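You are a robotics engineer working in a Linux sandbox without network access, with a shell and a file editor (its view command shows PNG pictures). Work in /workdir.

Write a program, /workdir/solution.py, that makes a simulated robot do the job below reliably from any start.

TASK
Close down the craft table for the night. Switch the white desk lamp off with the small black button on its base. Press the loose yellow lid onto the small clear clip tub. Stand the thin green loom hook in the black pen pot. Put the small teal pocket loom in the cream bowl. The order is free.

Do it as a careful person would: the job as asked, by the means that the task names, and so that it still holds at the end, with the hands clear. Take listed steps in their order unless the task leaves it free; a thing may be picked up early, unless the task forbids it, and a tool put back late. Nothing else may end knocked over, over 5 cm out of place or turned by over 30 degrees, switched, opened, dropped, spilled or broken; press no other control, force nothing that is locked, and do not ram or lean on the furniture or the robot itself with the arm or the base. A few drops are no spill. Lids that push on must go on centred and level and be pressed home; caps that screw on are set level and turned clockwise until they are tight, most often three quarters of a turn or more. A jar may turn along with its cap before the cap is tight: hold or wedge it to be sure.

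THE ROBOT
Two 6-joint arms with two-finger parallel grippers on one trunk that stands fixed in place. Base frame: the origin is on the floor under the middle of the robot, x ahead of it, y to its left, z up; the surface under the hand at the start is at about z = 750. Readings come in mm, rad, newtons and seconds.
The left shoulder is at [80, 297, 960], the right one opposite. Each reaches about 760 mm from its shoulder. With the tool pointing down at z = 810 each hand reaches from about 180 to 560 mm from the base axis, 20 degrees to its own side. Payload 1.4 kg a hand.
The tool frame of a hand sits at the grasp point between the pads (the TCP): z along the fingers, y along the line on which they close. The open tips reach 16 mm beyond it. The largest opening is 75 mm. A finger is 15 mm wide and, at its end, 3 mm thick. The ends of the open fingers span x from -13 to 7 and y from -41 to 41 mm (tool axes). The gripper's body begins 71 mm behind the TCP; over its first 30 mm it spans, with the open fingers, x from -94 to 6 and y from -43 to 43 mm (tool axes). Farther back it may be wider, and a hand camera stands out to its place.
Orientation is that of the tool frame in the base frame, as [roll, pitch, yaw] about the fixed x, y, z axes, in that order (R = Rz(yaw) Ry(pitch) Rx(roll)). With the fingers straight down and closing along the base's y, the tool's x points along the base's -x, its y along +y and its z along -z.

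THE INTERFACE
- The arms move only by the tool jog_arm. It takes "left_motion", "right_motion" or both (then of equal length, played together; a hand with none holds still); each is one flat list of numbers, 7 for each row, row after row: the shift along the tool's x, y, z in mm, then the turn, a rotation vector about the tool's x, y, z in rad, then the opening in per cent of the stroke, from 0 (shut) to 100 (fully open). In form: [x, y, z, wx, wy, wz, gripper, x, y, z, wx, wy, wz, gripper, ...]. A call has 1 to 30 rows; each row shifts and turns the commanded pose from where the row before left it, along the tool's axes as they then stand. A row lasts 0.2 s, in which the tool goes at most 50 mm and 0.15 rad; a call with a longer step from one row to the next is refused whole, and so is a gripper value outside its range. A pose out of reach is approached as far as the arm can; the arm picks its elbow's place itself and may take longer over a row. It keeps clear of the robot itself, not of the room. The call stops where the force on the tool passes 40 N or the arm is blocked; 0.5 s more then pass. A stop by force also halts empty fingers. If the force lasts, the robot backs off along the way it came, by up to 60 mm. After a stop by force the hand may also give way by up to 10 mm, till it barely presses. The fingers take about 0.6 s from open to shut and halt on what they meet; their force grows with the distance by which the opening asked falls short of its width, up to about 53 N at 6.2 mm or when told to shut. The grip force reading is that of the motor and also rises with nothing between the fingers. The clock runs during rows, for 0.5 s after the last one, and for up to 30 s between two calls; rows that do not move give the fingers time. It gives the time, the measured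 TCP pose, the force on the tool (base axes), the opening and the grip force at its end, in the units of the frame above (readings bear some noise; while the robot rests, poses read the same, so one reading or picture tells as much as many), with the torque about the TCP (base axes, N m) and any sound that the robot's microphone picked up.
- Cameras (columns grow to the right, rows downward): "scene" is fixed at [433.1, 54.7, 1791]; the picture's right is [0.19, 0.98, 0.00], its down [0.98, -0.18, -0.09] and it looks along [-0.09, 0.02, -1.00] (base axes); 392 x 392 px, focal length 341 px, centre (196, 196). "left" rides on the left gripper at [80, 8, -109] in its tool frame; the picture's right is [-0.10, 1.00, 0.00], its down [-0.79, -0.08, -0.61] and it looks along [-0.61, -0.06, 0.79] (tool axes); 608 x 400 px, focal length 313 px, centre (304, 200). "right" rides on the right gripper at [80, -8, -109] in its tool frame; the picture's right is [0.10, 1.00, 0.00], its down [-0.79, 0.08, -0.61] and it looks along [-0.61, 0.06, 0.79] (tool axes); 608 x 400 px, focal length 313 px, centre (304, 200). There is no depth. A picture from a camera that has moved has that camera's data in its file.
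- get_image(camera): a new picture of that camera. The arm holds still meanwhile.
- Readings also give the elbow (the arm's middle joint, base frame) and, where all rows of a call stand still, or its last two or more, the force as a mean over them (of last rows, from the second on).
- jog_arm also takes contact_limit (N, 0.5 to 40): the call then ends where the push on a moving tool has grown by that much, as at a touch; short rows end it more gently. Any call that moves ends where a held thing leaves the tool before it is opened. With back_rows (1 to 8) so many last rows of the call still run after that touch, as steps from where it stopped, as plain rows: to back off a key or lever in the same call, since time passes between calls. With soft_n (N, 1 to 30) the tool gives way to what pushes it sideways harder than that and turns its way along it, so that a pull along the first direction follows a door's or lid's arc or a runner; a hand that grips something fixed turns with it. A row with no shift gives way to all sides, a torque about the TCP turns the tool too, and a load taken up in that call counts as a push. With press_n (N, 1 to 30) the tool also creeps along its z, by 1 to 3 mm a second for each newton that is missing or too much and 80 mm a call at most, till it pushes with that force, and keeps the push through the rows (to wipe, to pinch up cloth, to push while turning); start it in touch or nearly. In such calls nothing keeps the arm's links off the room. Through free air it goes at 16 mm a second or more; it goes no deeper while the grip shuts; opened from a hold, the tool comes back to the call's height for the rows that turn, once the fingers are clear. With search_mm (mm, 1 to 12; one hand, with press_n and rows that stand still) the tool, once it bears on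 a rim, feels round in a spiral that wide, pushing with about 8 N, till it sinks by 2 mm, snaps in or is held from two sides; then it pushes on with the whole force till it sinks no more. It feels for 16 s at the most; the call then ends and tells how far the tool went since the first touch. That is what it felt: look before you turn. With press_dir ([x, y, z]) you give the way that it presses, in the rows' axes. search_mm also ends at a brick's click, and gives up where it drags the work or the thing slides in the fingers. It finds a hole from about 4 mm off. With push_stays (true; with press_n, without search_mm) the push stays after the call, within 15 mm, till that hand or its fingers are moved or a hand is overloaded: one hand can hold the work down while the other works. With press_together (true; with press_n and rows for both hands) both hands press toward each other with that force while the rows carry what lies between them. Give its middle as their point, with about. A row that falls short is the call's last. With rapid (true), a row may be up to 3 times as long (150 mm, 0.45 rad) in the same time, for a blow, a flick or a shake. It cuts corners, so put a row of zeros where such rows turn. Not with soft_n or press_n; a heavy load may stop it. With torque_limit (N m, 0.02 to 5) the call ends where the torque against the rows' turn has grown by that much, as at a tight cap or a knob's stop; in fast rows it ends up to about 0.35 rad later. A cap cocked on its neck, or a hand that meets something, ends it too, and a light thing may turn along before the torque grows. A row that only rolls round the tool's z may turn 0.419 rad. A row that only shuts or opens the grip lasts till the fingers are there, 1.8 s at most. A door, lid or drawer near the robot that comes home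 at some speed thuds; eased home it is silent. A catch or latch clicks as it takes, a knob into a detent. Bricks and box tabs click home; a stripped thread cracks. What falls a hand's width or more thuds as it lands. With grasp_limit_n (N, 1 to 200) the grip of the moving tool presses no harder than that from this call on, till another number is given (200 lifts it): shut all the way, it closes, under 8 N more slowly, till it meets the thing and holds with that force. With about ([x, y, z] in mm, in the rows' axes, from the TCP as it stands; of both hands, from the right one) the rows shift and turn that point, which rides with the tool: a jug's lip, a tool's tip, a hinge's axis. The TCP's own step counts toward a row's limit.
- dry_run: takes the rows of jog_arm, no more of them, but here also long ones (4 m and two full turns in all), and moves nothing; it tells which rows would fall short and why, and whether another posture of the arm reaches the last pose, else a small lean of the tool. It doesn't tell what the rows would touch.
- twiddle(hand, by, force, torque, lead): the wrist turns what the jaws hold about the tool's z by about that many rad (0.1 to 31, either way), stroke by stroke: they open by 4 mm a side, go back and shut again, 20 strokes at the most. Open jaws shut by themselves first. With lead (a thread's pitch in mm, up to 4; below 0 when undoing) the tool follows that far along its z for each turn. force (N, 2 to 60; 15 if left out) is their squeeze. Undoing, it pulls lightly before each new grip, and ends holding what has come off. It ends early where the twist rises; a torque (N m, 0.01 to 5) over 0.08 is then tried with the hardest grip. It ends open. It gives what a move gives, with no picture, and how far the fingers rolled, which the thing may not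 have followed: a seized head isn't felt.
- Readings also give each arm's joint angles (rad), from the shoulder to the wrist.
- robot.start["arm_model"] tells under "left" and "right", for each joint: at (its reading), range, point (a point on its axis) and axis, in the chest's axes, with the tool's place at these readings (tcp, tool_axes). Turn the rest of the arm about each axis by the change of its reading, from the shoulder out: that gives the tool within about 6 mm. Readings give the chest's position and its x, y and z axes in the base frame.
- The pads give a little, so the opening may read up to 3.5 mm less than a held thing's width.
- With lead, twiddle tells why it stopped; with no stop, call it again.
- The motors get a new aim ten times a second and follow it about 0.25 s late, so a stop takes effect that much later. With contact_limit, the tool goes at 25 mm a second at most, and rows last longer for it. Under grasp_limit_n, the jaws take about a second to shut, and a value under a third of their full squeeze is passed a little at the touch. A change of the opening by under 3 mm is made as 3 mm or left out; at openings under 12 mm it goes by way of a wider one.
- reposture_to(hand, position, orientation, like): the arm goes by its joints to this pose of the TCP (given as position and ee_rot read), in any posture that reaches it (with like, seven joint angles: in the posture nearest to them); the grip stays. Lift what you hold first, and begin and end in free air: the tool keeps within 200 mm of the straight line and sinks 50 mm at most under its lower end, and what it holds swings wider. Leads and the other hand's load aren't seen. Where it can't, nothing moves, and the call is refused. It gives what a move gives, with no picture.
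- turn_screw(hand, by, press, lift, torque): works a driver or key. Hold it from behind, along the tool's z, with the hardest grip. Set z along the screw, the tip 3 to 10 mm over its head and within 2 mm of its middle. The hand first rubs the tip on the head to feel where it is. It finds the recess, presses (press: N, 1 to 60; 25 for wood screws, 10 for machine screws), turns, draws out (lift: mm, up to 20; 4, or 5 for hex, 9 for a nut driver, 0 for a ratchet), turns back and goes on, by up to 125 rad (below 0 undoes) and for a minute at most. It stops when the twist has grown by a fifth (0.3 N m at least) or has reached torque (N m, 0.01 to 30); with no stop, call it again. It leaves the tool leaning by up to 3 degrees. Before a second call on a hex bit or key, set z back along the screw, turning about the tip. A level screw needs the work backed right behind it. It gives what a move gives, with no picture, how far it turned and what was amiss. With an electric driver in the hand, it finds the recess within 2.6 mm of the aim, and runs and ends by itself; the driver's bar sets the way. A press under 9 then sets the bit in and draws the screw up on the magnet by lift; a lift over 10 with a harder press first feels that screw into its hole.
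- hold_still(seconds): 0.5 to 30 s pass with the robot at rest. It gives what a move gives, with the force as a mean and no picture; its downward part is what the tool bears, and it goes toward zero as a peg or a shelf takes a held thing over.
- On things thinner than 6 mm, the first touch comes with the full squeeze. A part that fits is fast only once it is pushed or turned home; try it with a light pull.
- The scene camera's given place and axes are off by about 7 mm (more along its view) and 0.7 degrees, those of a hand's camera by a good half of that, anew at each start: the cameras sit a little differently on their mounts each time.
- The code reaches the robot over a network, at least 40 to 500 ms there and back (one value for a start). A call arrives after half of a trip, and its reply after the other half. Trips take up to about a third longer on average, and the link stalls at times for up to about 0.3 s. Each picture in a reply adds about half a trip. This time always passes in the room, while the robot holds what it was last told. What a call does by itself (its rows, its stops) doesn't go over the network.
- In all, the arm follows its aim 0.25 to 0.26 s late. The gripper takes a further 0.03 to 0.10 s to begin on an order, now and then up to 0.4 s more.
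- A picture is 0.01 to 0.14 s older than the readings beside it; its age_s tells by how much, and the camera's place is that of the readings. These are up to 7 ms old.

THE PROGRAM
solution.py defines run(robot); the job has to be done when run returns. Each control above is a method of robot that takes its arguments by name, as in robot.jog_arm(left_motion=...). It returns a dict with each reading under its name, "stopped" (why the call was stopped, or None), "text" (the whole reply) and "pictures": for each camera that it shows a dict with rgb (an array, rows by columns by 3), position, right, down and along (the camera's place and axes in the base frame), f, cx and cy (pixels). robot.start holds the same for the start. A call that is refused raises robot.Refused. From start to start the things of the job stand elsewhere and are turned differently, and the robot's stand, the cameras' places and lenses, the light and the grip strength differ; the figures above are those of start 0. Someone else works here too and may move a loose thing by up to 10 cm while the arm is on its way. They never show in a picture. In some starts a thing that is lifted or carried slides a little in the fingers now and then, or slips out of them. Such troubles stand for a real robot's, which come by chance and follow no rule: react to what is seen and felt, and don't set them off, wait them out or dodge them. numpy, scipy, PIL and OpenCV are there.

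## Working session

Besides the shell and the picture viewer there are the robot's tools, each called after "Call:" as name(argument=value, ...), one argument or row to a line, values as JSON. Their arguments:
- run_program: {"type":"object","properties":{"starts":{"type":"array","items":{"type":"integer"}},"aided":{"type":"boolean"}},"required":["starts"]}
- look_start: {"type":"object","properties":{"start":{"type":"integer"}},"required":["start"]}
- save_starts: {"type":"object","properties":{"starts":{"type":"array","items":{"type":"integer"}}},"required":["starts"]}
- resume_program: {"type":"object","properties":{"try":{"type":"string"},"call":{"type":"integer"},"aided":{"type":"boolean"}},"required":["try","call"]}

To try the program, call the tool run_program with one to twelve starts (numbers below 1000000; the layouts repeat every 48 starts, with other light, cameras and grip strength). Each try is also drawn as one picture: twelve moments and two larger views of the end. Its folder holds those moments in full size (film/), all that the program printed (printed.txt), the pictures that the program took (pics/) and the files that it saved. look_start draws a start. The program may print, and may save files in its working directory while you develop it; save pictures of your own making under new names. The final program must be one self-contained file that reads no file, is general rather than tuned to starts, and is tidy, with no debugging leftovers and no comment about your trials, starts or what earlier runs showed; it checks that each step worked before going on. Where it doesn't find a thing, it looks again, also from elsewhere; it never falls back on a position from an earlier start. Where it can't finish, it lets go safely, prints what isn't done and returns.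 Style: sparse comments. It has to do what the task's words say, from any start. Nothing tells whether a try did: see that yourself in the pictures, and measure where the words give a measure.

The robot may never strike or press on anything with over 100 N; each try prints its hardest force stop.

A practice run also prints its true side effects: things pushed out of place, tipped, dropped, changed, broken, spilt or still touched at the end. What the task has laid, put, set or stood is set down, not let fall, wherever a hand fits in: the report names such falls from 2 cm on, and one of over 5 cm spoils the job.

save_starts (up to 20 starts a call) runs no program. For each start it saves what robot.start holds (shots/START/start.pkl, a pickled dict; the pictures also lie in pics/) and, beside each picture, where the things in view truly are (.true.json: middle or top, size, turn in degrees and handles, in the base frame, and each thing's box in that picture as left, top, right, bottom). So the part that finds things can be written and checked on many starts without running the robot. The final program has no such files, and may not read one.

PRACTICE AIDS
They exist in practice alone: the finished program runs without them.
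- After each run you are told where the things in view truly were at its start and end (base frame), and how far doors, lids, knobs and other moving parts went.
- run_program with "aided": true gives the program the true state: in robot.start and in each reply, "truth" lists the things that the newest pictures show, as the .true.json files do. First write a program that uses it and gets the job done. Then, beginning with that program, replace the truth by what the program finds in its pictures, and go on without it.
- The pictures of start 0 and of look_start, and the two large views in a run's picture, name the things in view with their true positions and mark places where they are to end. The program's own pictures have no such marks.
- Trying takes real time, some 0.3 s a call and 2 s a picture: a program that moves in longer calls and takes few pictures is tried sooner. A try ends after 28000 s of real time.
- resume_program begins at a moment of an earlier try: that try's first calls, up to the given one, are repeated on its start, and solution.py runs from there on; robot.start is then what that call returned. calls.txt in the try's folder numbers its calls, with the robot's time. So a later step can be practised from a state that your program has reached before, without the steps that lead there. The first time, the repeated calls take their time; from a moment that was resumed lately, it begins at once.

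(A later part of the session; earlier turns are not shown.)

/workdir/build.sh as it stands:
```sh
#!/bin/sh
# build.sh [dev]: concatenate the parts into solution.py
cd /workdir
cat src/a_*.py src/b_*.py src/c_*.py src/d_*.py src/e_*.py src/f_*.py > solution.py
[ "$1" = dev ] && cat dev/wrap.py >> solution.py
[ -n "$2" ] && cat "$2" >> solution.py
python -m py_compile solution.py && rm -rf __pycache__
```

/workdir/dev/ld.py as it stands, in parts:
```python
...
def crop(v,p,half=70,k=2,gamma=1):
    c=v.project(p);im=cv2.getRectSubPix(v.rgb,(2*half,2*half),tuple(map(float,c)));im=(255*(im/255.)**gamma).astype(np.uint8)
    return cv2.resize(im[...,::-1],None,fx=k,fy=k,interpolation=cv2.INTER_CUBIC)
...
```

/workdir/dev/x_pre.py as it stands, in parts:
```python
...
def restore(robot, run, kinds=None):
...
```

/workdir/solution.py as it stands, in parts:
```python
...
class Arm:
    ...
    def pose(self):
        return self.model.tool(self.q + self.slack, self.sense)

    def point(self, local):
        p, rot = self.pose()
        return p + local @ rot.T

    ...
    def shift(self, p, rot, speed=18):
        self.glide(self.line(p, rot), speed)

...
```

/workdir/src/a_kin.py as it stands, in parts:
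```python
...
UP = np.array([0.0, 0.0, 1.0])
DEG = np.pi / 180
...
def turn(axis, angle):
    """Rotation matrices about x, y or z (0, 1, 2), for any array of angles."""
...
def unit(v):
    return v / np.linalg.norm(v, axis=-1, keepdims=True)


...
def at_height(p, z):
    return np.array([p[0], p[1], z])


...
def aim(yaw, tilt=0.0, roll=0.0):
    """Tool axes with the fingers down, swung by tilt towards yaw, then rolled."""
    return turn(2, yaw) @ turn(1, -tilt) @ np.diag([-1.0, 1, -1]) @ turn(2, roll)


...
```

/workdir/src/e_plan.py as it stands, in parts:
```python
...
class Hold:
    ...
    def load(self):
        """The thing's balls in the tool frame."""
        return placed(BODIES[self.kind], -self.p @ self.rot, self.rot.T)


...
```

```bash
cd /workdir; cat src/c_arm.py src/e_plan.py
```

```text
# ---------------------------------------------------------------- motion

FINGER = np.array([[7, 0, 16], [-3, 0, 16], [7, 3, 16], [-3, 3, 16], [-50, 0, -38], [-70, 0, -56],
                   [7, 24, -55], [7, 24, -70], [-94, 24, -70]], float)
RAILS = np.array(list(itertools.product((-94.0, 7), (-45, 45), (-64, -92))))
SHUT_TIP = np.array(list(itertools.product((-7.5, 7.5), (-3, 3), [15.7])))

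# Balls (x, y, z, radius) that fill the links, each in its own frame.
FINGER_BALLS = np.array([[-3, 1, 11, 4.5], [3, 1, 11, 4.5], [-7, 1, 3, 5.5], [2, 1, 3, 5.5], [-15, 2, -6, 6],
                         [1.5, 2, -6, 6], [-22, 3, -17, 8], [0, 3, -16, 7.5], [-33, 5, -31, 10], [-17, 5, -31, 10],
                         [-2, 5, -28, 9.5], [-48, 9, -50, 14], [-27, 9, -50, 15], [-6, 9, -46, 14],
                         [-82, 10, -64, 12], [-8, 10, -64, 16]])
HAND_BALLS = np.array([[x, y, -82, 21] for x in (-76, -44, -12) for y in (-27, 0, 27)]
                      + [[-44, 0, z, 35] for z in (-115, -150, -185)]
                      + [[87, 0, -123, 22], [55, 0, -123, 10], [20, 0, -123, 10]], float)
UPPER_BALLS = np.array([[0, 0, z, 48] for z in (0, 66, 132, 198, 264)], float)
FORE_BALLS = np.array([[x, 0, 55, 42] for x in (40, 95, 150, 200)], float)
WRIST_BALLS = np.array([[0, 0, 0, 46], [64, 0, 68, 48]], float)
EMPTY = np.zeros((0, 4))


def hand_balls(opening):
    finger = FINGER_BALLS + [0, opening / 2, 0, 0]
    return np.r_[HAND_BALLS, finger, finger * [1, -1, 1, 1]]


def distance(outside):
    """Distance from a solid, given how far a point is outside it along each of its measures."""
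    return norm(np.maximum(outside, 0)) + np.minimum(outside.max(axis=-1), 0)


def placed(balls, p, rot):
    centres = p[..., None, :] + balls[:, :3] @ np.swapaxes(rot, -1, -2)
    return np.concatenate([centres, np.broadcast_to(balls[:, 3:], centres.shape[:-1] + (1,))], axis=-1)


class Arm:
    """One soft arm, steered by its joints so that friction and stiffness can be allowed for."""

    FRICTION, LOAD_FRICTION = np.array([4, 2, 2, 3, 5.5, 4.5]) * 1e-3, np.array([12.5, 4, 5]) * 1e-3
    STIFFNESS = np.array([80.0, 80, 80, 10, 10, 10]) * 1e3

    def __init__(self, robot, hand, model):
        self.robot, self.hand, self.model = robot, hand, model
        self.sense, self.drag, self.slack = np.zeros((3, 6))
        self.grip, self.load, self.heard = 100.0, EMPTY, ""
        self.read(robot.start)
        self.order = self.q

    def read(self, reply):
        hand = self.hand
        rot = Rotation.from_euler("xyz", reply[hand + "_ee_rot"]).as_matrix()
        self.q = inverse(hand, np.array(reply[hand + "_position"]), rot)
        self.opening, self.force = reply[hand + "_opening"], np.array(reply[hand + "_force"])
        self.reply = reply
        self.heard += "".join(line for line in reply["text"].splitlines() if line.startswith("heard"))

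    def pose(self):
        return self.model.tool(self.q + self.slack, self.sense)

    def point(self, local):
        p, rot = self.pose()
        return p + local @ rot.T

    def joints(self, p, rot):
        return self.model.joints(p, rot, self.sense) - self.slack

    def outline(self):
        """Corner points of both fingers and of their rails."""
        fingers = [(FINGER + [0, self.opening / 2, 0]) * [1, side, 1] for side in (1, -1)]
        return [self.point(part) for part in (*fingers, RAILS)]

    def balls(self, q, opening=None, load=None):
        hand = np.r_[hand_balls(self.opening if opening is None else opening), self.load if load is None else load]
        parts = zip((UPPER_BALLS, FORE_BALLS, WRIST_BALLS, hand), self.model.frames(q))
        return np.concatenate([placed(balls, *frame) for balls, frame in parts], axis=-2)

    def send(self, orders, **options):
        """Give the motors these aims in turn; tell whether all were carried out."""
        p, rot = forward(self.hand, np.array([self.order, *orders]))
        back = np.swapaxes(rot[:-1], 1, 2)
        rows = []
        for shift, twist in zip(apply(back, p[1:] - p[:-1]), log_rot(back @ rot[1:])):
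            n = int(max(norm(shift) / 48, norm(twist) / 0.145)) + 1
            rows += [[*shift / n @ exp_rot(twist * k / n), *twist / n, self.grip] for k in range(n)]
        before, self.order = self.order, orders[-1]
        for part in np.array_split(np.array(rows), (len(rows) + 29) // 30):
            try:
                self.read(self.robot.jog_arm(**{self.hand + "_motion": part.ravel().tolist()}, **options))
            except self.robot.Refused as refusal:
                self.order = before
                raise Trouble(f"a move was refused ({refusal})") from refusal
            if self.reply["stopped"] or "out of reach" in self.reply["text"]:
                self.order, self.drag = self.q, np.zeros(6)
                return False
        return True

    def lead(self, q):
        """The aim that overcomes the joints' friction at these angles."""
        return q + self.drag * (self.FRICTION + (self.LOAD_FRICTION * np.abs(burden(q))) @ np.eye(6)[1:4])

    def follow(self, path, extra=0.0):
        orders = []
        for last, q in zip([self.q, *path], path):
            self.drag = np.clip(self.drag + (q - last) / 0.001, -1, 1)
            self.sense = np.clip(self.sense + (q - last) / 0.002, -1, 1)
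            orders.append(np.clip(self.lead(q) + extra, LOW + 0.005, HIGH - 0.005))
        if not self.send(orders):
            raise Trouble("a move was cut short")

    def glide(self, path, speed):
        """Go along a path through free air, with a soft start and stop; speed in mm a row."""
        p, rot = forward(self.hand, path)
        twist = norm(log_rot(rot[1:] @ np.swapaxes(rot[:-1], 1, 2)))
        way = np.r_[0, np.cumsum(np.maximum(norm(np.diff(p, axis=0)), 330 * twist) + 1e-6)]
        rows = np.arange(int(way[-1] / speed) + 2)
        pace = np.cumsum(np.minimum(np.minimum(rows, rows[::-1]) * 0.4 + 0.3, 1))
        marks = pace / pace[-1] * way[-1]
        self.follow(np.stack([np.interp(marks, way, joint) for joint in path.T], axis=1))
        self.order = self.lead(self.q)

    def line(self, p, rot):
        """Joint angles along the straight way to a pose."""
        here, axes = self.pose()
        t = np.linspace(0, 1, 13)[:, None]
        path = self.joints(here + t * (p - here), exp_rot(t * log_rot(rot @ axes.T)) @ axes)
        if not in_range(path[-1], 0.005) or np.isnan(path).any():
            raise Trouble("a pose is out of reach")
        return path + (self.q - path[0]) * (1 - t)

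    def shift(self, p, rot, speed=18):
        self.glide(self.line(p, rot), speed)

    def settle(self, p, rot, tolerance=0.8, slack=2.5):
        """Nudge the tool until it stands within tolerance sideways and within slack in height."""
        for _ in range(6):
            miss = p - self.pose()[0]
            if norm(miss[:2]) < tolerance and abs(miss[2]) < slack:
                return
            self.shift(p, rot, 4)

    def torques(self, point):
        """What the joints have to give for one newton downward at a point of the tool."""
        slope, rot = jacobian(self.hand, self.q), forward(self.hand, self.q)[1]
        return -slope[2] - np.cross(slope[3:].T, rot @ point)[:, 2]

    def lower(self, p, rot):
        """Feel down to a pose in short steps, until a touch or a sound; tell the height that is left."""
        self.heard, extra, torques = "", np.zeros(6), self.torques(np.zeros(3))
        height, push = self.pose()[0][2] - p[2], 0
        for _ in range(20):
            if height < 0.6 + 0.5 * max(push, 0) or push > 3 or self.heard:
                break
            self.follow(self.line(p + max(height - 2, -0.3) * UP, rot)[[6, 12]], extra)
            height, extra = self.pose()[0][2] - p[2], self.order - self.lead(self.q)
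            push = extra * self.STIFFNESS @ torques / (torques @ torques)
        if push > 2:
            self.send([self.lead(self.q)])
        self.order = self.lead(self.q)
        return height

    def press(self, point, forces, sound, deepest):
        """Push a point of the tool straight down, ever harder, until the sound is heard; then let up."""
        give, start = self.torques(point) / self.STIFFNESS, self.point(point)
        for force in forces:
            if sound in self.heard or self.point(point)[2] < deepest or norm(self.point(point) - start) > 12:
                break
            if not self.send([self.lead(self.q) + force * give]):
                return sound in self.heard
        self.send([self.lead(self.q)])
        return sound in self.heard

    def set_grip(self, opening, **options):
        self.grip = float(np.clip(100 * opening / STROKE, 0, 100))
        self.send([self.order], **options)


class Room:
    """What the arms have to keep clear of."""

    MARGIN = 18.0
    FIXED = np.array([[-90, -440, 790, 152, 440, 858], [-80, -35, 790, -12, 35, 1700]], float)

    def __init__(self, arms):
        self.arms = arms
        # Where a thing's post is left out, its finer parts count instead.
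        self.posts, self.parts, self.balls = {}, {}, {}
        # Until they are found, the pot may stand anywhere and the lamp's shade hang anywhere far out.
        self.boxes = {"any pot": np.array([[165, -900, 0, 1000, 900, 932.0]]),
                      "any lamp": np.array([[485, -900, 1040, 1000, 900, 1300.0]]),
                      "clutter": np.array([[165, -900, 0, 1000, 900, 770.0]])}
        self.dice = np.random.default_rng(0)

    def gaps(self, balls, arm, without=(), parts=True):
        """Distance of each ball from everything but its own arm."""
        def chosen(table, *more):
            return np.concatenate([*more, *(part for name, part in table.items() if name not in without)])

        other = self.arms[OTHER[arm.hand]]
        at = balls[..., None, :3]
        posts, boxes = chosen(self.posts, EMPTY), chosen(self.boxes, self.FIXED)
        spheres = chosen(self.balls, EMPTY if "arm" in without else other.balls(other.q),
                         *(self.parts.get(name, EMPTY) for name in without if parts))
        beside = np.stack([norm(at[..., :2] - posts[:, :2]) - posts[:, 2], at[..., 2] - posts[:, 3]], axis=-1)
        gaps = [distance(beside), distance(np.maximum(boxes[:, :3] - at, at - boxes[:, 3:]))]
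        gaps.append(cdist(at.reshape(-1, 3), spheres[:, :3]).reshape(*at.shape[:-2], len(spheres)) - spheres[:, 3])
        # The fingertips may touch the table.
        gaps.append(at[..., 2] - TABLE + 15 * (balls[..., 3:] < 8))
        return np.concatenate(gaps, axis=-1).min(axis=-1) - balls[..., 3]

    def clearance(self, arm, q, without=(), opening=None, load=None):
        """Least distance for each set of joint angles; far below zero where they are out of range."""
        result, valid = np.full(q.shape[:-1], -999.0), in_range(q)
        if valid.any():
            balls = arm.balls(q[valid], opening, load)
            own = norm(balls[:, 11:, None, :3] - balls[:, None, :3, :3]) - balls[:, 11:, None, 3] - 48
            # The robot keeps off its own frame as if the fingers were open, and goes by its readings.
            hand = placed(hand_balls(STROKE), *forward(arm.hand, q[valid]))
            frame = distance(np.maximum(self.FIXED[0, :3] - hand[..., :3], hand[..., :3] - self.FIXED[0, 3:]))
            result[valid] = np.c_[self.gaps(balls, arm, without), own.min(axis=2), frame - hand[..., 3] - 9].min(axis=1)
        return result

    def route(self, arm, goal):
        """Corners of a clear way in joint space."""
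        ends = np.array([arm.q, goal])
        at_ends = self.clearance(arm, np.clip(ends, LOW + 0.041, HIGH - 0.041)) - 2

        def clear(a, b):
            path = np.linspace(a, b, int(np.abs(b - a).max() / 0.035) + 3)[1:-1]
            need = np.minimum(self.MARGIN, (at_ends + 50 * norm(path[:, None] - ends)).min(axis=1))
            return (self.clearance(arm, np.clip(path, LOW + 0.041, HIGH - 0.041)) > need).all()

        def length(via):
            path = np.array([ends[0], via, goal])
            swept = forward(arm.hand, np.r_[np.linspace(*path[:2], 4), np.linspace(*path[1:], 4)])[0]
            return norm(np.diff(path, axis=0)).sum() + norm(np.diff(swept, axis=0)).sum() / (60 if len(arm.load) else 200)

        if clear(*ends):
            return ends
        leaving, arriving = [], []
        for spread in (0.06, 0.15, 0.15, 0.3, 0.3, 0.6, 0.15, 0.3, 0.6, 0.9):
            vias = ends[0] + self.dice.random((200, 1)) * (goal - ends[0]) + spread * self.dice.normal(size=(200, 6))
            for via in sorted(vias[self.clearance(arm, vias) > self.MARGIN + 6], key=length)[:50]:
                left, arrived = clear(ends[0], via), clear(via, goal)
                if left and arrived:
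                    return np.array([ends[0], via, goal])
                leaving += [via] * int(left)
                arriving += [via] * int(arrived)
            pairs = sorted(itertools.product(leaving[-25:], arriving[-25:]), key=lambda pair: norm(pair[0] - pair[1]))
            for first, second in pairs[:40]:
                if clear(first, second):
                    return np.array([ends[0], first, second, goal])
        raise Trouble("there is no clear way")

    def travel(self, arm, goal):
        for corner in self.route(arm, goal)[1:]:
            arm.glide(np.linspace(arm.q, corner, 25), 26 if len(arm.load) else 36)

    def vantage(self, arm, target, distance, without, dislike):
        """Cost and joint angles of the best pose for a picture of target; dislike rates the lines of sight."""
        radial = bearing(target - shoulder(arm.hand))
        options = np.array(list(itertools.product((1, 1.25, 1.6, 2.0), range(-60, 61, 30), range(-30, 71, 10),
                                                  (-80, -40, 0, 40, 80))))
        far = options[:, 0] * distance
        rot = aim(radial + options[:, 1] * DEG, options[:, 2] * DEG, options[:, 3] * DEG)
        place, axes = arm.model.eye()
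        ray = rot @ axes @ unit(np.array([0, -0.42 if len(arm.load) else -0.3, 1]))
        q = arm.joints(target - far[:, None] * ray - rot @ place, rot)
        cost = (2 * np.log(options[:, 0]) + dislike(ray) + 0.1 * norm(q - arm.q)
                + 0.002 * np.abs(options[:, [1, 3]]).sum(axis=1))
        for group in np.array_split(np.argsort(np.where(in_range(q, 0.1), cost, 99)), 20):
            sight = target - np.linspace(0.15, 0.9, 12)[:, None] * (far[:, None] * ray)[group, None]
            sight = np.concatenate([sight, np.full(sight.shape[:2] + (1,), 12.0)], axis=2)
            good = (self.clearance(arm, q[group]) > self.MARGIN + 6) & in_range(q[group], 0.1)
            good &= self.gaps(sight, arm, (*without, *self.boxes), False).min(axis=1) > -6
            if good.any():
                return cost[group[good][0]], q[group[good][0]]
        return np.inf, None

# ---------------------------------------------------------------- planning

# A thing's pose and a hold are both (position, axes); the hold is the tool's pose in the thing's frame.
LID_SEAT, BOWL_FLOOR = 773.3, 765.0
YAWS = np.arange(0, 360, 15) * DEG
BODIES = {"lid": np.c_[circle(27, 5, 12), np.full(12, 6.0)],
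          "loom": np.array([[x, y, 7, 7.0] for x in (-24, -8, 8, 24) for y in (-10, 10)]),
          "hook": np.array([[x, 0, HOOK_RADIUS, 4.0] for x in range(2, 127, 12)])}


def grid(*ranges):
    return np.array(list(itertools.product(*ranges))).T


class Hold:
    """One way to pinch a thing that lies on the table."""

    def __init__(self, kind, along, yaw, tilt, width, opening, cost=0.0, aside=0.0):
        self.kind, self.along, self.width, self.opening, self.aside = kind, along, width, opening, aside
        self.cost = cost + 0.15 * (tilt / 45) ** 2
        self.rot = aim(yaw * DEG, tilt * DEG)
        self.p = np.array([along, 0, 0]) - self.rot @ [tilt / 11, 0, 11.5]
        self.p[2] = 0.3 - (SHUT_TIP @ self.rot[2]).min()
        self.as_picked = self.p, self.rot

    def tool(self, p, rot):
        return p + rot @ self.p, rot @ self.rot

    def shut_at(self, tool, p, rot):
        """Note where the tool stood as it shut on a thing at this pose; the fingers centre it between them."""
        miss, closing = (tool - p) @ rot - self.p, self.rot[:, 1]
        self.p = self.p + miss - (miss @ closing) * closing
        self.as_picked = self.p, self.rot

    def slide(self, shift, twist):
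        """Take it that the thing has moved by this, in its own axes, since it was picked up."""
        back = exp_rot(twist).T
        self.p, self.rot = back @ (self.as_picked[0] - shift), back @ self.as_picked[1]

    def load(self):
        """The thing's balls in the tool frame."""
        return placed(BODIES[self.kind], -self.p @ self.rot, self.rot.T)


def holds(kind):
    tilts = (-30, -16, 0, 10, 20, 28, 36, 42, 47)
    if kind == "lid":
        return [Hold(kind, 0, 0, tilt, 66, 75) for tilt in tilts]
    if kind == "loom":
        ways = (0, 0, 34, 56, 0), (-18, 0, 34, 56, 0.4), (0, 90, 62, 75, 0.6)
        return [Hold(kind, along, yaw, tilt, *rest) for along, yaw, *rest in ways for tilt in tilts]
    at_butt = [Hold(kind, 8, yaw, tilt, 6, 26) for yaw, tilt in ((180, -33), (180, -26), (0, 45))]
    plain = [Hold(kind, along, yaw, tilt, 6.5, 26, along / 200) for along, yaw, tilt in
             itertools.product((30, 56, 74), (0, 180), (-20, 0, 20, 36))]
    # Where there is no room on one side, the closing fingers draw the hook to the other.
    drawn = [Hold(kind, along, yaw, tilt, 6.5, 66, 1.5, aside) for along, yaw, tilt, aside in
             itertools.product((20, 56, 80), (0, 180), (0, 25), (-22, 22))]
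    return at_butt + plain + drawn


def lying(hold, pose):
    """Poses that a thing on the table may have once the fingers have shut on it, each with a cost."""
    spins = {"lid": YAWS, "hook": np.zeros(1), "loom": np.array([0, 180, 14, -14, 194, 166]) * DEG}[hold.kind]
    rot = turn(2, pose[2] + spins)
    return at_height(pose, TABLE) + hold.aside * rot[..., 1], rot, 3 * np.abs(np.sin(spins)) * (hold.kind == "loom")


def goals(kind, where):
    """Poses in which a thing may be let go at its place, each with a cost."""
    if kind == "lid":
        return np.tile(at_height(where["tub"], LID_SEAT), (len(YAWS), 1)), turn(2, YAWS), np.zeros(len(YAWS))
    if kind == "loom":
        yaw, short, fall, pitch = grid(YAWS, (0, 6, 12), (0, 8, 16, 24, 34), (0, 10 * DEG))
        rot = turn(2, yaw) @ turn(1, -pitch)
        p = at_height(where["bowl"], BOWL_FLOOR) - short[:, None] * rot[..., 0] + (fall + short / 2)[:, None] * UP
        return p, rot, short / 12 + (fall / 12) ** 2 + 5 * pitch
    yaw, fall, lean = grid(np.arange(0, 360, 10) * DEG, (3, 8, 13, 20, 32), np.array([0, 4, 7]) * DEG)
    rot = turn(2, yaw) @ turn(1, np.pi / 2 - lean)
    centre, marker = where["pot"][:2], where["pot"][2:4]
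    # The hook's lower part goes down the gap across from the marker.
    gap = at_height(centre + 7 * unit(centre - marker), POT_FLOOR + 35) + fall[:, None] * UP
    return gap - rot @ [HOOK_LENGTH - 35, 0, HOOK_RADIUS], rot, (fall / 14) ** 2 + 3 * lean


def pencil_balls(pose, bottom=866):
    return np.array([[*pose[:2] + (eraser - pose[:2]) * (z - 560) / 361, z, 5]
                     for eraser in (pose[4:6], pose[6:]) for z in np.arange(922, bottom, -7)])


def pen_balls(pose):
    """The marker, and the ring in which the pens lean."""
    ring = np.r_[circle(35, 890, 28), circle(33, 876, 20)] + at_height(pose, 0)
    return np.r_[[[*pose[2:4], z, 11] for z in (868, 881)], np.c_[ring, np.full(len(ring), 6.0)]]


def lamp_balls(pose):
    balls = np.array([[-120, 188, 1085, 100], [-99, 156, 1190, 70], [-40, 60, 1110, 55], [27, -36, 1020, 60],
                      [15, -20, 930, 45], [8, -10, 860, 35], [0, 0, 795, 27]], float)
    return placed(balls, at_height(middle("lamp", pose), 0), turn(2, pose[2]))


def chest_posts(pose):
    """The chest of drawers beyond the table's end, on the side of the lamp's shade, and what stands on it."""
    posts = np.array([[x, 460, 0, 100, 865] for x in (-180, -100, -20, 60)] + [[-55, 560, 0, 100, 990]], float)
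    return np.c_[middle("lamp", pose) + (posts[:, :3] @ turn(2, pose[2]).T)[:, :2], posts[:, 3:]]


class Planner:
    """Chooses arms and holds that are in reach and clear of the other things."""

    HOME = {"lid": "tub", "loom": "bowl", "hook": "pot"}

    def __init__(self, room, where):
        self.room, self.where, self.tried = room, where, []

    def rate(self, arm, p, rot, cost, way_in, without, opening, every=False):
        """Costs of tool poses that are reached over the given offsets; infinite where they won't do."""
        q = arm.joints(p + way_in, rot)
        near_limit = np.maximum(0, 0.3 - np.minimum(q - LOW, HIGH - q)).sum(axis=-1).max(axis=0)
        stretched = np.maximum(0, 0.9 - q[..., 2]).max(axis=0)
        cost = cost + 3 * near_limit + 2 * stretched + 0.05 * norm(q[0, :, 4:] - [np.pi / 2, 0]) ** 2
        usable = np.flatnonzero(in_range(q, 0.06).all(axis=0) & (stretched < 0.5))
        usable, result = usable[np.argsort(cost[usable])], np.full(len(p), np.inf)
        for first in range(0, len(usable), 24):
            group = usable[first:first + 24]
            if not every and cost[group[0]] > result.min():
                break
            gap = self.room.clearance(arm, q[:, group], ("arm", "clutter", *without), opening, EMPTY).min(axis=0)
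            result[group] = np.where(gap > 2, cost[group] + 5 / np.clip(gap, 2, 12) - 5 / 12, np.inf)
        return result

    def on_table(self, arm, hold, poses, every=False):
        p, rot = hold.tool(*poses[:2])
        way_in = np.array([0 * p, 25 * UP + 0 * p, 12 * UP - 55 * rot[..., 2]])
        return self.rate(arm, p, rot, poses[2] + hold.cost, way_in, [hold.kind], hold.opening, every)

    def at_home(self, arm, hold, like=None):
        """Cost and tool pose of the best way to bring a held thing to its place, if possible turned like this."""
        *poses, cost = goals(hold.kind, self.where)
        p, rot = hold.tool(*poses)
        if like is not None:
            cost = cost + 8 * norm(log_rot(rot @ like.T))
        way_in = np.array([0, 30, 145 if hold.kind == "hook" else 45])[:, None, None] * UP
        cost = self.rate(arm, p, rot, cost, way_in, [hold.kind, self.HOME[hold.kind]], min(hold.width + 10, STROKE))
        return cost.min(), p[cost.argmin()], rot[cost.argmin()]

    def fetch(self, kind, spots):
        """Arm, hold and choice of its lying poses, and a pose on the table if the thing has to go there first."""
        ways = [(arm, hold) for arm in self.room.arms.values() for hold in holds(kind)]
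        picks = [self.on_table(arm, hold, lying(hold, self.where[kind])) for arm, hold in ways]
        first = np.array([costs.min() + self.tried.count((kind, i)) for i, costs in enumerate(picks)])
        last = np.array([self.at_home(arm, hold)[0] for arm, hold in ways])
        best, cost, stop = (first + last).argmin(), (first + last).min(), None
        if cost > 3 and spots is not None and len(spots):
            p = np.repeat(spots, 12, axis=0)
            stops = p, turn(2, np.tile(YAWS[::2], len(spots))), norm(p[:, :2] - self.where[kind][:2]) / 800
            if kind == "hook":
                stops = p - HOOK_LENGTH / 2 * stops[1][..., 0], *stops[1:]
            useful = (first <= np.sort(first)[7]) & (first < np.inf) | (last <= np.sort(last)[7]) & (last < np.inf)
            between = np.array([self.on_table(arm, hold, stops, True) if use else np.full(len(p), np.inf)
                                for (arm, hold), use in zip(ways, useful)])
            there, onward = first[:, None] + between, last[:, None] + between
            total = 0.5 * there.min(axis=0) + onward.min(axis=0) + 1
            if total.min() < cost:
                i = total.argmin()
                best, cost, stop = there[:, i].argmin(), total[i], (stops[0][i], stops[1][i])
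        if cost == np.inf:
            raise Trouble(f"the {kind} cannot be brought to its place")
        self.tried.append((kind, best))
        return *ways[best], picks[best].argmin(), stop

    def poke(self, spot, without):
        """Arm, tool pose and touching point of the shut fingers for a push down on a spot."""
        found = []
        for arm in self.room.arms.values():
            yaw, tilt, roll = grid(range(-30, 31, 15), range(0, 76, 5), (0, -45, 45, -90, 90, -110, 110)) * DEG
            rot = aim(bearing(spot - shoulder(arm.hand)) + yaw, tilt, roll)
            lowest = np.exp(-rot[:, 2] @ SHUT_TIP.T)
            point = lowest @ SHUT_TIP / lowest.sum(axis=1, keepdims=True)
            p = spot - apply(rot, point)
            way_in = np.array([0 * p, 12 * UP - 55 * rot[..., 2]])
            cost = 0.5 * tilt ** 2 + np.abs(yaw) + 0.2 * np.abs(roll) + 0.3 * np.abs(np.sin(2 * roll))
            cost = self.rate(arm, p, rot, cost, way_in, without, 0)
            found.append((cost.min(), arm, p[cost.argmin()], rot[cost.argmin()], point[cost.argmin()]))
        cost, *best = min(found, key=lambda entry: entry[0])
        if cost == np.inf:
            raise Trouble("the spot to press is out of reach")
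        return best
```

```bash
cd /workdir; cat dev/x_pre.py dev/x_s.py dev/wrap.py; cat dev/sum.sh
```

```text
from PIL import Image
import pickle
def restore(robot, run, kinds=None):
    D = pickle.load(open("/workdir/runs/%s/log.pkl" % run, "rb"))
    st = dict(robot.start); st["pictures"] = D["start"]["pictures"]
    class R0: start = D["start"]
    job = Job(R0); job.robot = robot
    for h, a in job.arms.items():
        a.robot = robot; a.model.__dict__.update(D["models"][h]); a.read(robot.start); a.order = a.q
    for k, p in D["where"].items(): job.note(k, p)
    return job, D
def shot(robot, hand, name):
    r = robot.get_image(camera=hand); Image.fromarray(r["pictures"][hand]["rgb"]).save(name + ".png"); return r
def tell(job, arm, tag):
    r = job.robot.get_image(camera=arm.hand); T = {t["name"]: t for t in r["truth"]}
    b = T.get("desk lamp switch", {})
    print(tag, np.round(arm.point(np.array([0, 2.97, 15.7])), 1), "lag", np.round(1e3 * (arm.order - arm.q)).astype(int), b.get("centre"), b.get("axis"), b.get("now"), arm.heard); arm.heard = ""
def run(robot):
    job, D = restore(robot, "018_start27"); arm = job.arms["left"]; arm.grip = 0.0
    p, rot = arm.pose(); back = -unit(at_height(rot[:, 2], 0))
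    arm.drag = np.sign([-1, 1, 1, -1, 0, 0]) * 1.0; arm.order = arm.q + np.array([-1, 14, 3, -2, 0, 0]) * 1e-3
    tell(job, arm, "start")
    for d in 4, 8, 12, 16, 22:
        arm.shift(p + d * back, rot, 3); tell(job, arm, "back %d" % d)


# ---- development wrapper
import pickle, time, traceback, functools
np.set_printoptions(precision=1, suppress=True, linewidth=220)
LOGF = open("log.txt", "w"); DEPTH = [0]; JOB = []; EXTRA = []; MOVES = []; NCALL = [0]
def log(*a): print(" " * DEPTH[0] + " ".join(str(x) for x in a), file=LOGF, flush=True)
def brief(x):
    if isinstance(x, Arm): return x.hand
    if isinstance(x, Hold): return "Hold(%s %s tilt %.0f)" % (x.kind, x.p, np.degrees(np.arccos(-x.rot[2, 2])))
    if isinstance(x, View): return "view"
    if isinstance(x, np.ndarray):
        if x.shape == (3, 3): return "R(z=%s)" % np.array2string(x[:, 2], precision=2)
        return np.array2string(x, precision=2) if x.size <= 8 else "arr%s" % (x.shape,)
    if isinstance(x, (list, tuple)): return "[" + ", ".join(brief(y) for y in x[:5]) + "]"
    if isinstance(x, float): return "%.2f" % x
    return "fn" if callable(x) else str(x)
def traced(f):
    @functools.wraps(f)
    def g(*a, **k):
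        log("%s(%s) #%d" % (f.__name__, ", ".join(brief(x) for x in a if not isinstance(x, (Lookout, Planner))), NCALL[0])); DEPTH[0] += 1; t = time.time()
        try: r = f(*a, **k)
        except Trouble as e: log("TROUBLE", e); raise
        finally: DEPTH[0] -= 1
        if a and "fit" in getattr(a[0], "__dict__", {}): log(" FIT", brief(a[0].__dict__.pop("fit")))
        if r is not None: log(" =>", brief(r), "%.1fs" % (time.time() - t))
        return r
    return g
for cls in Lookout, Job:
    for n, f in list(vars(cls).items()):
        if callable(f) and not n.startswith("_") and n not in ("stance", "park", "go", "picture", "masked", "check_grip", "reach", "rise", "note", "free_spots", "attempt", "glow", "home_pose"): setattr(cls, n, traced(f))
for n in "lower", "press", "settle", "set_grip": setattr(Arm, n, traced(getattr(Arm, n)))
for n in "fetch", "poke": setattr(Planner, n, traced(getattr(Planner, n)))
measure = traced(measure); measure_button = traced(measure_button); hints = traced(hints)
_picture = Lookout.picture
def picture(self, arm, reply=None):
    v = _picture(self, arm, reply); v.tool = arm.pose(); v.load = arm.load; v.opening = arm.opening; v.call = NCALL[0]; EXTRA.append(v)
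    tr = getattr(self.robot, "last", {}).get("truth")
    if tr: v.truth = tr
    log("pic", len(EXTRA) - 1, arm.hand, "ties", v.ties, "slack", np.degrees(v.slack) * 10); return v
Lookout.picture = picture
_send = Arm.send
def send(self, orders, **o):
    q0 = self.q; ok = _send(self, orders, **o); r = self.reply
    MOVES.append((self.hand, q0, self.q, self.order, inverse(self.hand, *CMD[self.hand]), self.drag, len(orders), len(self.load), self.pose()[0][2]))
    extra = [l for l in r["text"].split("\n") if l and not l.startswith(("left_", "right_", "time_s", "chest")) and "joints allow" not in l and "stops so far" not in l]
    log("mv#%d %s t%.0f" % (NCALL[0], self.hand[0], r["time_s"]), self.pose()[0], "F", self.force, "o%.1f g%.0f" % (self.opening, r[self.hand + "_grip_force"]), "lag", np.round(np.nan_to_num(1e3 * (inverse(self.hand, *CMD[self.hand]) - self.q))).astype(int), *([">>", r["stopped"], extra] if extra or r["stopped"] else []))
    return ok
Arm.send = send
_init = Job.__init__
def init(self, robot): _init(self, robot); JOB.append(self)
Job.__init__ = init
CMD = {}
def posed(r, h): return np.array(r[h + "_position"]), Rotation.from_euler("xyz", r[h + "_ee_rot"]).as_matrix()
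class Counted:
    def __init__(self, robot): CMD.update({h: posed(robot.start, h) for h in HANDS}); self.robot, self.start = robot, robot.start; self.Refused = robot.Refused
    last = {}
    def __getattr__(self, n):
        f = getattr(self.robot, n)
        def g(*a, **k):
            NCALL[0] += 1; r = self.last = f(*a, **k)
            for h in HANDS:
                if h + "_motion" in k:
                    p, R = CMD[h]
                    for row in np.reshape(k[h + "_motion"], (-1, 7)): p, R = p + R @ row[:3], R @ exp_rot(row[3:6])
                    CMD[h] = (p, R) if not (r["stopped"] or "out of reach" in r["text"]) else posed(r, h)
            return r
        return g
_run = run
def run(robot):
    try: _run(Counted(robot))
    except Exception: log(traceback.format_exc()); print(traceback.format_exc()[-700:])
    finally:
        j = JOB[0]
        pickle.dump(dict(moves=MOVES, start=robot.start, ties=j.survey.ties, views=[v.__dict__ for v in EXTRA], where=j.where, models={h: m.__dict__ for h, m in j.survey.models.items()}), open("log.pkl", "wb"))
#!/bin/sh
# short digest of the logs of a run number
for d in /workdir/runs/$1*; do echo "== $d"; grep -E "TROUBLE|FIT|>>|Error|^ *set_down|^ *sweep|^(close|stow|stand|switch|recover)" $d/log.txt | sed -E 's/^ +//; s/mv#([0-9]+).*>>/#\1/; s/\(.*//; s/ +/ /g' | uniq | tr '\n' ';' | cut -c1-${2:-900}; echo; done
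```

```bash
cd /workdir; grep -n -A42 "^switch_off" runs/018_start27/log.txt | head -60 | cut -c1-170; python - <<'E'
import json
for t in json.load(open('/workdir/shots/27/pics/000_scene.true.json')) if False else []: pass
import glob
f=glob.glob('/workdir/shots/27/**/*scene*.true.json',recursive=True)[0]
d=json.load(open(f))
for t in (d if isinstance(d,list) else d.get('things',d)):
    if 'lamp' in t['name']: print(t)
E
cat dev/clk.py
```

```text
69:switch_off() #28
70- find(lamp) #28
71-  inspect(lamp, [836.62 190.22]) #28
72-   look(lamp, [836.62 190.22], []) #28
73-    mv#29 l t83 [542.2 307.5 930.2] F [-2.5  0.  -0.5] o75.0 g0 lag [  6  13  -4 -12  -1   2]
74-    mv#30 l t86 [700.5 242.9 874.1] F [-6.4  1.4  0.9] o75.0 g0 lag [  1  22 -17 -13   1  -5]
75-    pic 14 left ties 1 slack [-0.   0.   0.3  0.4 -0.1  0.4]
76-    => [view] 11.0s
77-   measure([view], lamp, [836.62 190.22]) #31
78-    => [785.48 187.58   0.09] 0.1s
79-   => True 11.1s
80- poke([785.48 187.58 775.  ], [lamp]) #31
81-  => [left, [772.66 189.57 784.33], R(z=[ 0.9  -0.14 -0.42]), [-0.    2.97 15.7 ]] 0.0s
82- mv#32 l t94 [749.7 171.1 866.9] F [ 0.  -0.6  0.7] o0.0 g44 lag [ -3  18  -8 -12  -1   7]
83- mv#33 l t96 [725.9 194.9 826.1] F [ 5.2 -0.9 -1.5] o0.0 g44 lag [-2 -6 14 -3 -2  9]
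84- pic 15 left ties 2 slack [ 0.3  0.2  0.  -0.5 -0.1  0.2]
85- measure_button(view, [785.48 187.58   0.09]) #34
86-  => [785.82 185.92   0.09] 0.0s
87- mv#35 l t99 [771.8 190.3 787. ] F [-8.3  1.5  3. ] o0.0 g43 lag [  4  18 -18  15   5   9]
88- settle(left, [775.24 187.56 794.33], R(z=[ 0.9  -0.14 -0.42]), 1.50) #35
89-  mv#36 l t100 [776.3 188.2 792.8] F [ 4.3 -0.9 -2. ] o0.0 g44 lag [ 6  8  4 -6  6  7]
90- lower(left, [775.24 187.56 785.83], R(z=[ 0.9  -0.14 -0.42])) #36
91-  mv#37 l t102 [776.  187.5 793.5] F [-6.5  1.7  3. ] o0.0 g43 lag [  5  10  16 -18   5  -1]
92-  mv#38 l t103 [773.4 185.6 789.2] F [ 6.9  0.2 -2. ] o0.0 g44 lag [ 1 14  4  1 -2  4]
93-  mv#39 l t104 [774.5 187.7 787.1] F [-5.5  0.1  2.9] o0.0 g44 lag [ -2  19 -13  -1   6   2]
94-  mv#40 l t106 [776.7 187.3 788.1] F [-7.   0.5  2.4] o0.0 g44 lag [ -2  18  -7 -14   1   6]
95-  mv#41 l t107 [775.  186.7 786.6] F [13.1 -2.1 -5.4] o0.0 g44 lag [ -4 -13   3   1  -4  -7]
96-  mv#42 l t108 [775.1 187.3 785.3] F [-5.   0.   3.1] o0.0 g44 lag [-2 19 -4 -8 -1  0]
97-  => -0.55 5.9s
98- press(left, [-0.    2.97 15.7 ], arr(14,), click, 767.00) #42
99-  mv#43 l t109 [774.6 187.5 783.7] F [-3.4  0.4  2.9] o0.0 g43 lag [-2 21 -5  1 -2 -2]
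100-  mv#44 l t110 [774.3 187.6 781.5] F [-6.6 -0.1  3.5] o0.0 g43 lag [-2 18  1  1  0  3]
101-  mv#45 l t111 [774.9 187.1 781.8] F [ 2.9 -0.4 -0.4] o0.0 g44 lag [-3 22  1  7  0 -2]
102-  mv#46 l t112 [774.7 187.4 780.7] F [-6.   1.3  4.6] o0.0 g44 lag [-1 24 -2 10  1 -2]
103-  mv#47 l t114 [775.8 187.1 780.8] F [-4.6 -0.5  3. ] o0.0 g44 lag [-2 21  9 15  1 -3] >> None ['heard: click']
104-  mv#48 l t115 [777.1 187.3 781.7] F [-3.1  0.5  1.9] o0.0 g44 lag [-1 14  3 -2  0  0]
105-  => True 6.6s
106- mv#49 l t117 [760.  193.7 792.5] F [11.6 -0.9 -5. ] o0.0 g44 lag [ -2 -26   8  -3 -15   5] >> None ['heard: click']
107- mv#50 l t118 [729.3 206.4 833.2] F [ 6.4  0.7 -2.2] o0.0 g44 lag [ 12 -13  13  14 -17  -6] >> None ['heard: click']
108-lamp_is_off() #50
109- survey_scene() #50
110-  mv#51 l t123 [537.1 230.8 857.1] F [ 2.7  0.5 -0.9] o0.0 g44 lag [ 1 -9 -5  8  7 -4]
111-  mv#52 l t126 [252.3 362.2 986.7] F [ 3.6 -0.2  1.6] o0.0 g44 lag [-6 -9 13 -2 -9 -3]
{'name': 'desk lamp switch', 'centre': [770.0, 184.0, 772.0], 'handles': [[770.0, 184.0, 775.0]], 'moves': 'slides', 'axis': [0.0, 0.0, -1.0], 'now': -0.0, 'shut_open': [0.0, 2.0]}
import sys,glob,re
for pre in sys.argv[1:]:
  for d in sorted(glob.glob('runs/'+pre+'*')):
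    try: L=open(d+'/log.txt').read().split('\n')
    except: continue
    for i,l in enumerate(L):
        if l.strip().startswith('poke('):
            pk=L[i+1]; tgt=None; out=[]
            for m in L[i+2:i+60]:
                if m.strip().startswith('lower('): tgt=[float(x) for x in re.findall(r'\[([^\]]*)\]',m)[0].split()]; tgt[2]-=1.5; out.append('L')
                if m.strip().startswith('press('): out.append('P')
                if m.startswith('lamp_is_off'): break
                if tgt and 'mv#' in m:
                    p=[float(x) for x in re.findall(r'\[([^\]]*)\]',m)[0].split()]
                    if p[2]-tgt[2]<3: out.append('%.0f,%.0f,%.1f%s'%(p[0]-tgt[0],p[1]-tgt[1],p[2]-tgt[2],'*' if 'click' in m else ''))
            print(d[5:],re.findall(r'z=\[([^\]]*)\]',pk)[0],re.findall(r'\[([^\[\]]*)\]',pk)[-1],' '.join(out))
```

```bash
cd /workdir; cat > dev/x_s.py <<'E'
def state(job, arm):
    r = job.robot.get_image(camera=arm.hand); T = {t["name"]: t for t in r["truth"]}
    b = T.get("desk lamp switch", {}); h = arm.heard.count("click"); arm.heard = ""
    return b.get("centre"), b.get("axis"), b.get("now"), h
def run(robot):
    job, D = restore(robot, "018_start27"); arm = job.arms["left"]; arm.grip = 0.0
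    p, rot = arm.pose(); back = -unit(at_height(rot[:, 2], 0)); side = np.cross(UP, back)
    tip = np.array([0, 2.97, 15.7]); t0 = arm.point(tip)
    arm.drag = np.sign([-1, 1, 1, -1, 0, 0]) * 1.0; arm.order = arm.q + np.array([-1, 14, 3, -2, 0, 0]) * 1e-3
    def go(d, R=rot, tag=""):
        arm.shift(t0 + d - R @ tip, R, 3); print(tag, np.round(arm.point(tip) - t0, 1), *state(job, arm))
    print(*state(job, arm))
    go(2 * UP, tag="up2"); go(5 * UP, tag="up5"); go(0 * UP, tag="down")
    for a in 15, 30, 45:
        R = rot @ turn(2, SGN * a * DEG)
        go(7.5 * np.sin(a * DEG) * 0.5 * UP, R, "roll %d" % a)
    go(5 * UP, R, "up5"); go(9 * UP, R, "up9")
SGN = -1
E
cat dev/x_pre.py dev/x_s.py > /tmp/x.py; ./build.sh no /tmp/x.py; python - <<'E'
import numpy as np,sys
sys.path.insert(0,'/workdir')
import solution as S
for roll in (90,-90,45): print(roll, np.round(S.aim(0,65*S.DEG,roll*S.DEG),2).tolist())
E
grep -n -A8 "^def aim" src/a_kin.py
```

```text
90 [[-0.0, 0.42, 0.91], [1.0, 0.0, 0.0], [-0.0, 0.91, -0.42]]
-90 [[-0.0, -0.42, 0.91], [-1.0, 0.0, 0.0], [-0.0, -0.91, -0.42]]
45 [[-0.3, 0.3, 0.91], [0.71, 0.71, 0.0], [-0.64, 0.64, -0.42]]
88:def aim(yaw, tilt=0.0, roll=0.0):
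89-    """Tool axes with the fingers down, swung by tilt towards yaw, then rolled."""
90-    return turn(2, yaw) @ turn(1, -tilt) @ np.diag([-1.0, 1, -1]) @ turn(2, roll)
91-
92-
93-def links(hand, q):
94-    """Origins and axes of upper arm, forearm, wrist and tool."""
95-    s = SIDE[hand]
96-    base = turn(2, -s * q[..., 0])
```

```bash
cd /workdir; sed -i 's/^SGN = -1/SGN = 1/' dev/x_s.py; cat dev/x_pre.py dev/x_s.py > /tmp/x.py; ./build.sh no /tmp/x.py
```

```text
(no output)
```

Call:
resume_program(
  try="018_start27",
  call=48,
  aided=true,
)

```text
start 27: the program ran to its end; ended at 148 s after 18 calls; force stops 0; side effects: none; picture: runs/022_start27/film.png
truly, at the start (base frame, mm): desk lamp switch middle [770.0, 184.0, 772.0], slid to -0.0 (shut 0.0, open 2.0); clip tub middle [488.0, 369.0, 765.0], turned -146.0 degrees; spare loom hook middle [286.0, 207.0, 753.0], turned -76.0 degrees; pen pot top [276.0, 3.0, 754.0], turned -160.0 degrees; pocket loom middle [396.0, 26.0, 761.0], turned 138.0 degrees; sorting bowl top [377.0, -137.0, 757.0], turned 112.0 degrees; pencil middle [271.0, -29.0, 839.0], turned 81.0 degrees; pen middle [249.0, -6.0, 825.0], turned 22.0 degrees; pen middle [297.0, -16.0, 825.0], turned 136.0 degrees; pencil middle [281.0, 35.0, 839.0], turned -97.0 degrees; pen middle [253.0, 20.0, 825.0], turned -40.0 degrees; marker pen middle [292.0, 7.0, 821.0], turned -53.0 degrees; pen pot middle [276.0, 3.0, 799.0], turned -160.0 degrees; sorting bowl middle [377.0, -137.0, 769.0], turned 112.0 degrees; lid middle [590.0, 250.0, 755.0], turned -90.0 degrees
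truly, at the end (base frame, mm): desk lamp switch middle [770.0, 184.0, 772.0], slid to -0.0 (shut 0.0, open 2.0); clip tub middle [488.0, 369.0, 765.0], turned -146.0 degrees; pen pot top [276.0, 3.0, 754.0], turned -160.0 degrees; pocket loom middle [396.0, 26.0, 761.0], turned 138.0 degrees; sorting bowl top [377.0, -137.0, 757.0], turned 112.0 degrees; desk lamp middle [764.0, 269.0, 978.0], turned -143.0 degrees; desk lamp cord middle [967.0, 191.0, 794.0]; kitchen scale middle [350.0, -550.0, 759.0], turned -90.0 degrees; kitchen scale tare button middle [264.0, -605.0, 769.0], slid to -0.0 (shut 0.0, open 2.0); sorting bowl middle [377.0, -137.0, 769.0], turned 112.0 degrees; pencil middle [271.0, -29.0, 839.0], turned 81.0 degrees; peg loom middle [710.0, -183.0, 761.0], turned 81.0 degrees; flame loom bracelet middle [778.0, -184.0, 756.0]; pen middle [297.0, -16.0, 825.0], turned 136.0 degrees; pen middle [249.0, -6.0, 825.0], turned 22.0 degrees; rainbow loom bracelet middle [800.0, -200.0, 753.0]
truly, parts that move: desk lamp switch slides from 0 (shut) to 2 (open) mm: -0 at the start, -0 to 0.2 on the way, -0 at the end; kitchen scale tare button slides from 0 (shut) to 2 (open) mm: -0 at the start, -0 to -0 on the way, -0 at the end
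[770.0, 184.0, 772.0] [0.0, 0.0, -1.0] -0.0 0
up2 [0.3 1.1 0.6] [770.0, 184.0, 772.0] [0.0, 0.0, -1.0] -0.0 0
up5 [-0.3  1.4  4.3] [770.0, 184.0, 772.0] [0.0, 0.0, -1.0] -0.0 0
down [ 0.4 -0.5  1.9] [770.0, 184.0, 772.0] [0.0, 0.0, -1.0] -0.0 0
roll 15 [ 1.2 -1.   1.9] [770.0, 184.0, 772.0] [0.0, 0.0, -1.0] 0.1 1
roll 30 [-1.   1.2  4.7] [770.0, 184.0, 772.0] [0.0, 0.0, -1.0] -0.0 0
roll 45 [ 2.7 -1.3  3.8] [770.0, 184.0, 772.0] [0.0, 0.0, -1.0] -0.0 0
up5 [ 0.8 -0.3  5.3] [770.0, 184.0, 772.0] [0.0, 0.0, -1.0] -0.0 0
up9 [-3.1 -1.7  4.9] [770.0, 184.0, 772.0] [0.0, 0.0, -1.0] -0.0 0
```

```bash
cd /workdir; cat runs/019_start27/printed.txt runs/020_start27/printed.txt runs/021_start27/printed.txt | cut -c1-200; ls runs/022_start27/pics runs/021_start27/pics; python - <<'E'
from PIL import Image
import glob
fs=sorted(glob.glob('/workdir/runs/022_start27/pics/*left.png'))
print(len(fs))
ims=[Image.open(f).crop((200,170,400,330)).resize((400,320),Image.LANCZOS) for f in fs[-9:]]
W=Image.new('RGB',(1200,960))
for i,m in enumerate(ims): W.paste(m,(400*(i%3),320*(i//3)))
W.save('/workdir/dev/m.png')
E
```

```text
[{'name': 'desk lamp switch', 'centre': [757.0, 191.0, 781.0], 'handles': [[757.0, 191.0, 784.0]], 'moves': 'slides', 'axis': [0.06, -0.14, -0.99], 'now': -0.0, 'shut_open': [0.0, 2.0]}, {'name': 'des
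time_s: 119.9
left_position: [757.3, 194.5, 786.9]
left_ee_rot: [-2.025, 0.03, -1.716]
left_force: [2.5, -0.6, 0.1]
left_mean force: [1.82, -0.52, -0.41]
left_ft_torque: [0.05, 0.02, 0.0]
left_opening: 22.0
left_grip_force: 0.1
left_joint angles: [0.077, 1.319, 0.0, 1.044, -0.339, 1.522, 1.513]
left_elbow: [335.2, 279.0, 1026.1]
right_position: [231.9, -348.1, 988.5]
right_ee_rot: [-3.142, -0.103, 2.765]
right_force: [0.9, 1.1, 0.7]
right_mean force: [1.37, -0.19, 0.33]
right_ft_torque: [-0.04, 0.01, -0.07]
right_opening: 75.0
right_grip_force: 0.0
right_joint angles: [-0.3, -0.096, 0.0, 1.908
[{'name': 'desk lamp switch', 'centre': [757.0, 190.0, 780.0], 'handles': [[757.0, 190.0, 783.0]], 'moves': 'slides', 'axis': [0.05, -0.12, -0.99], 'now': -0.0, 'shut_open': [0.0, 2.0]}, {'name': 'des
Traceback (most recent call last):
  File "solution.py", line 1701, in run
    job, D = restore(robot, "018_start27"); arm = job.arms["left"]; arm.grip = 0.0
             ~~~~~~~^^^^^^^^^^^^^^^^^^^^^^
  File "solution.py", line 1686, in restore
    D = pickle.load(open("/workdir/runs/%s/log.pkl" % run, "rb"))
        ^^^^^^
NameError: name 'pickle' is not defined. Did you forget to import 'pickle'?
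start [790.9 187.8 772.7] lag [-1 14  3 -2  0  0] [770.0, 184.0, 772.0] [0.0, 0.0, -1.0] -0.0 
back 4 [788.5 189.1 772.8] lag [ -4 -16   7  -7  -3  -1] [769.0, 184.0, 772.0] [0.0, 0.0, -1.0] -0.0 heard: click
back 8 [785.2 189.7 774. ] lag [ -4 -16   7  -7  -6   4] [766.0, 184.0, 773.0] [0.02, -0.02, -1.0] -0.0 
back 12 [781.5 191.2 778.2] lag [ -4 -16   7  -7  -6  -4] [763.0, 187.0, 777.0] [0.03, -0.08, -1.0] -0.0 
back 16 [778.4 191.8 781. ] lag [ -4 -16   6  -7  -6   4] [761.0, 189.0, 780.0] [0.05, -0.13, -0.99] -0.0 
back 22 [773.1 192.3 783.6] lag [ -4 -16   6  -7  -6  -4] [756.0, 191.0, 782.0] [0.18, -0.19, -0.96] 0.6 
runs/021_start27/pics:
065_left.json
065_left.png
067_left.json
067_left.png
069_left.json
069_left.png
072_left.json
072_left.png
074_left.json
074_left.png
076_left.json
076_left.png

runs/022_start27/pics:
065_left.json
065_left.png
067_left.json
067_left.png
069_left.json
069_left.png
072_left.json
072_left.png
075_left.json
075_left.png
079_left.json
079_left.png
082_left.json
082_left.png
084_left.json
084_left.png
086_left.json
086_left.png
9
```

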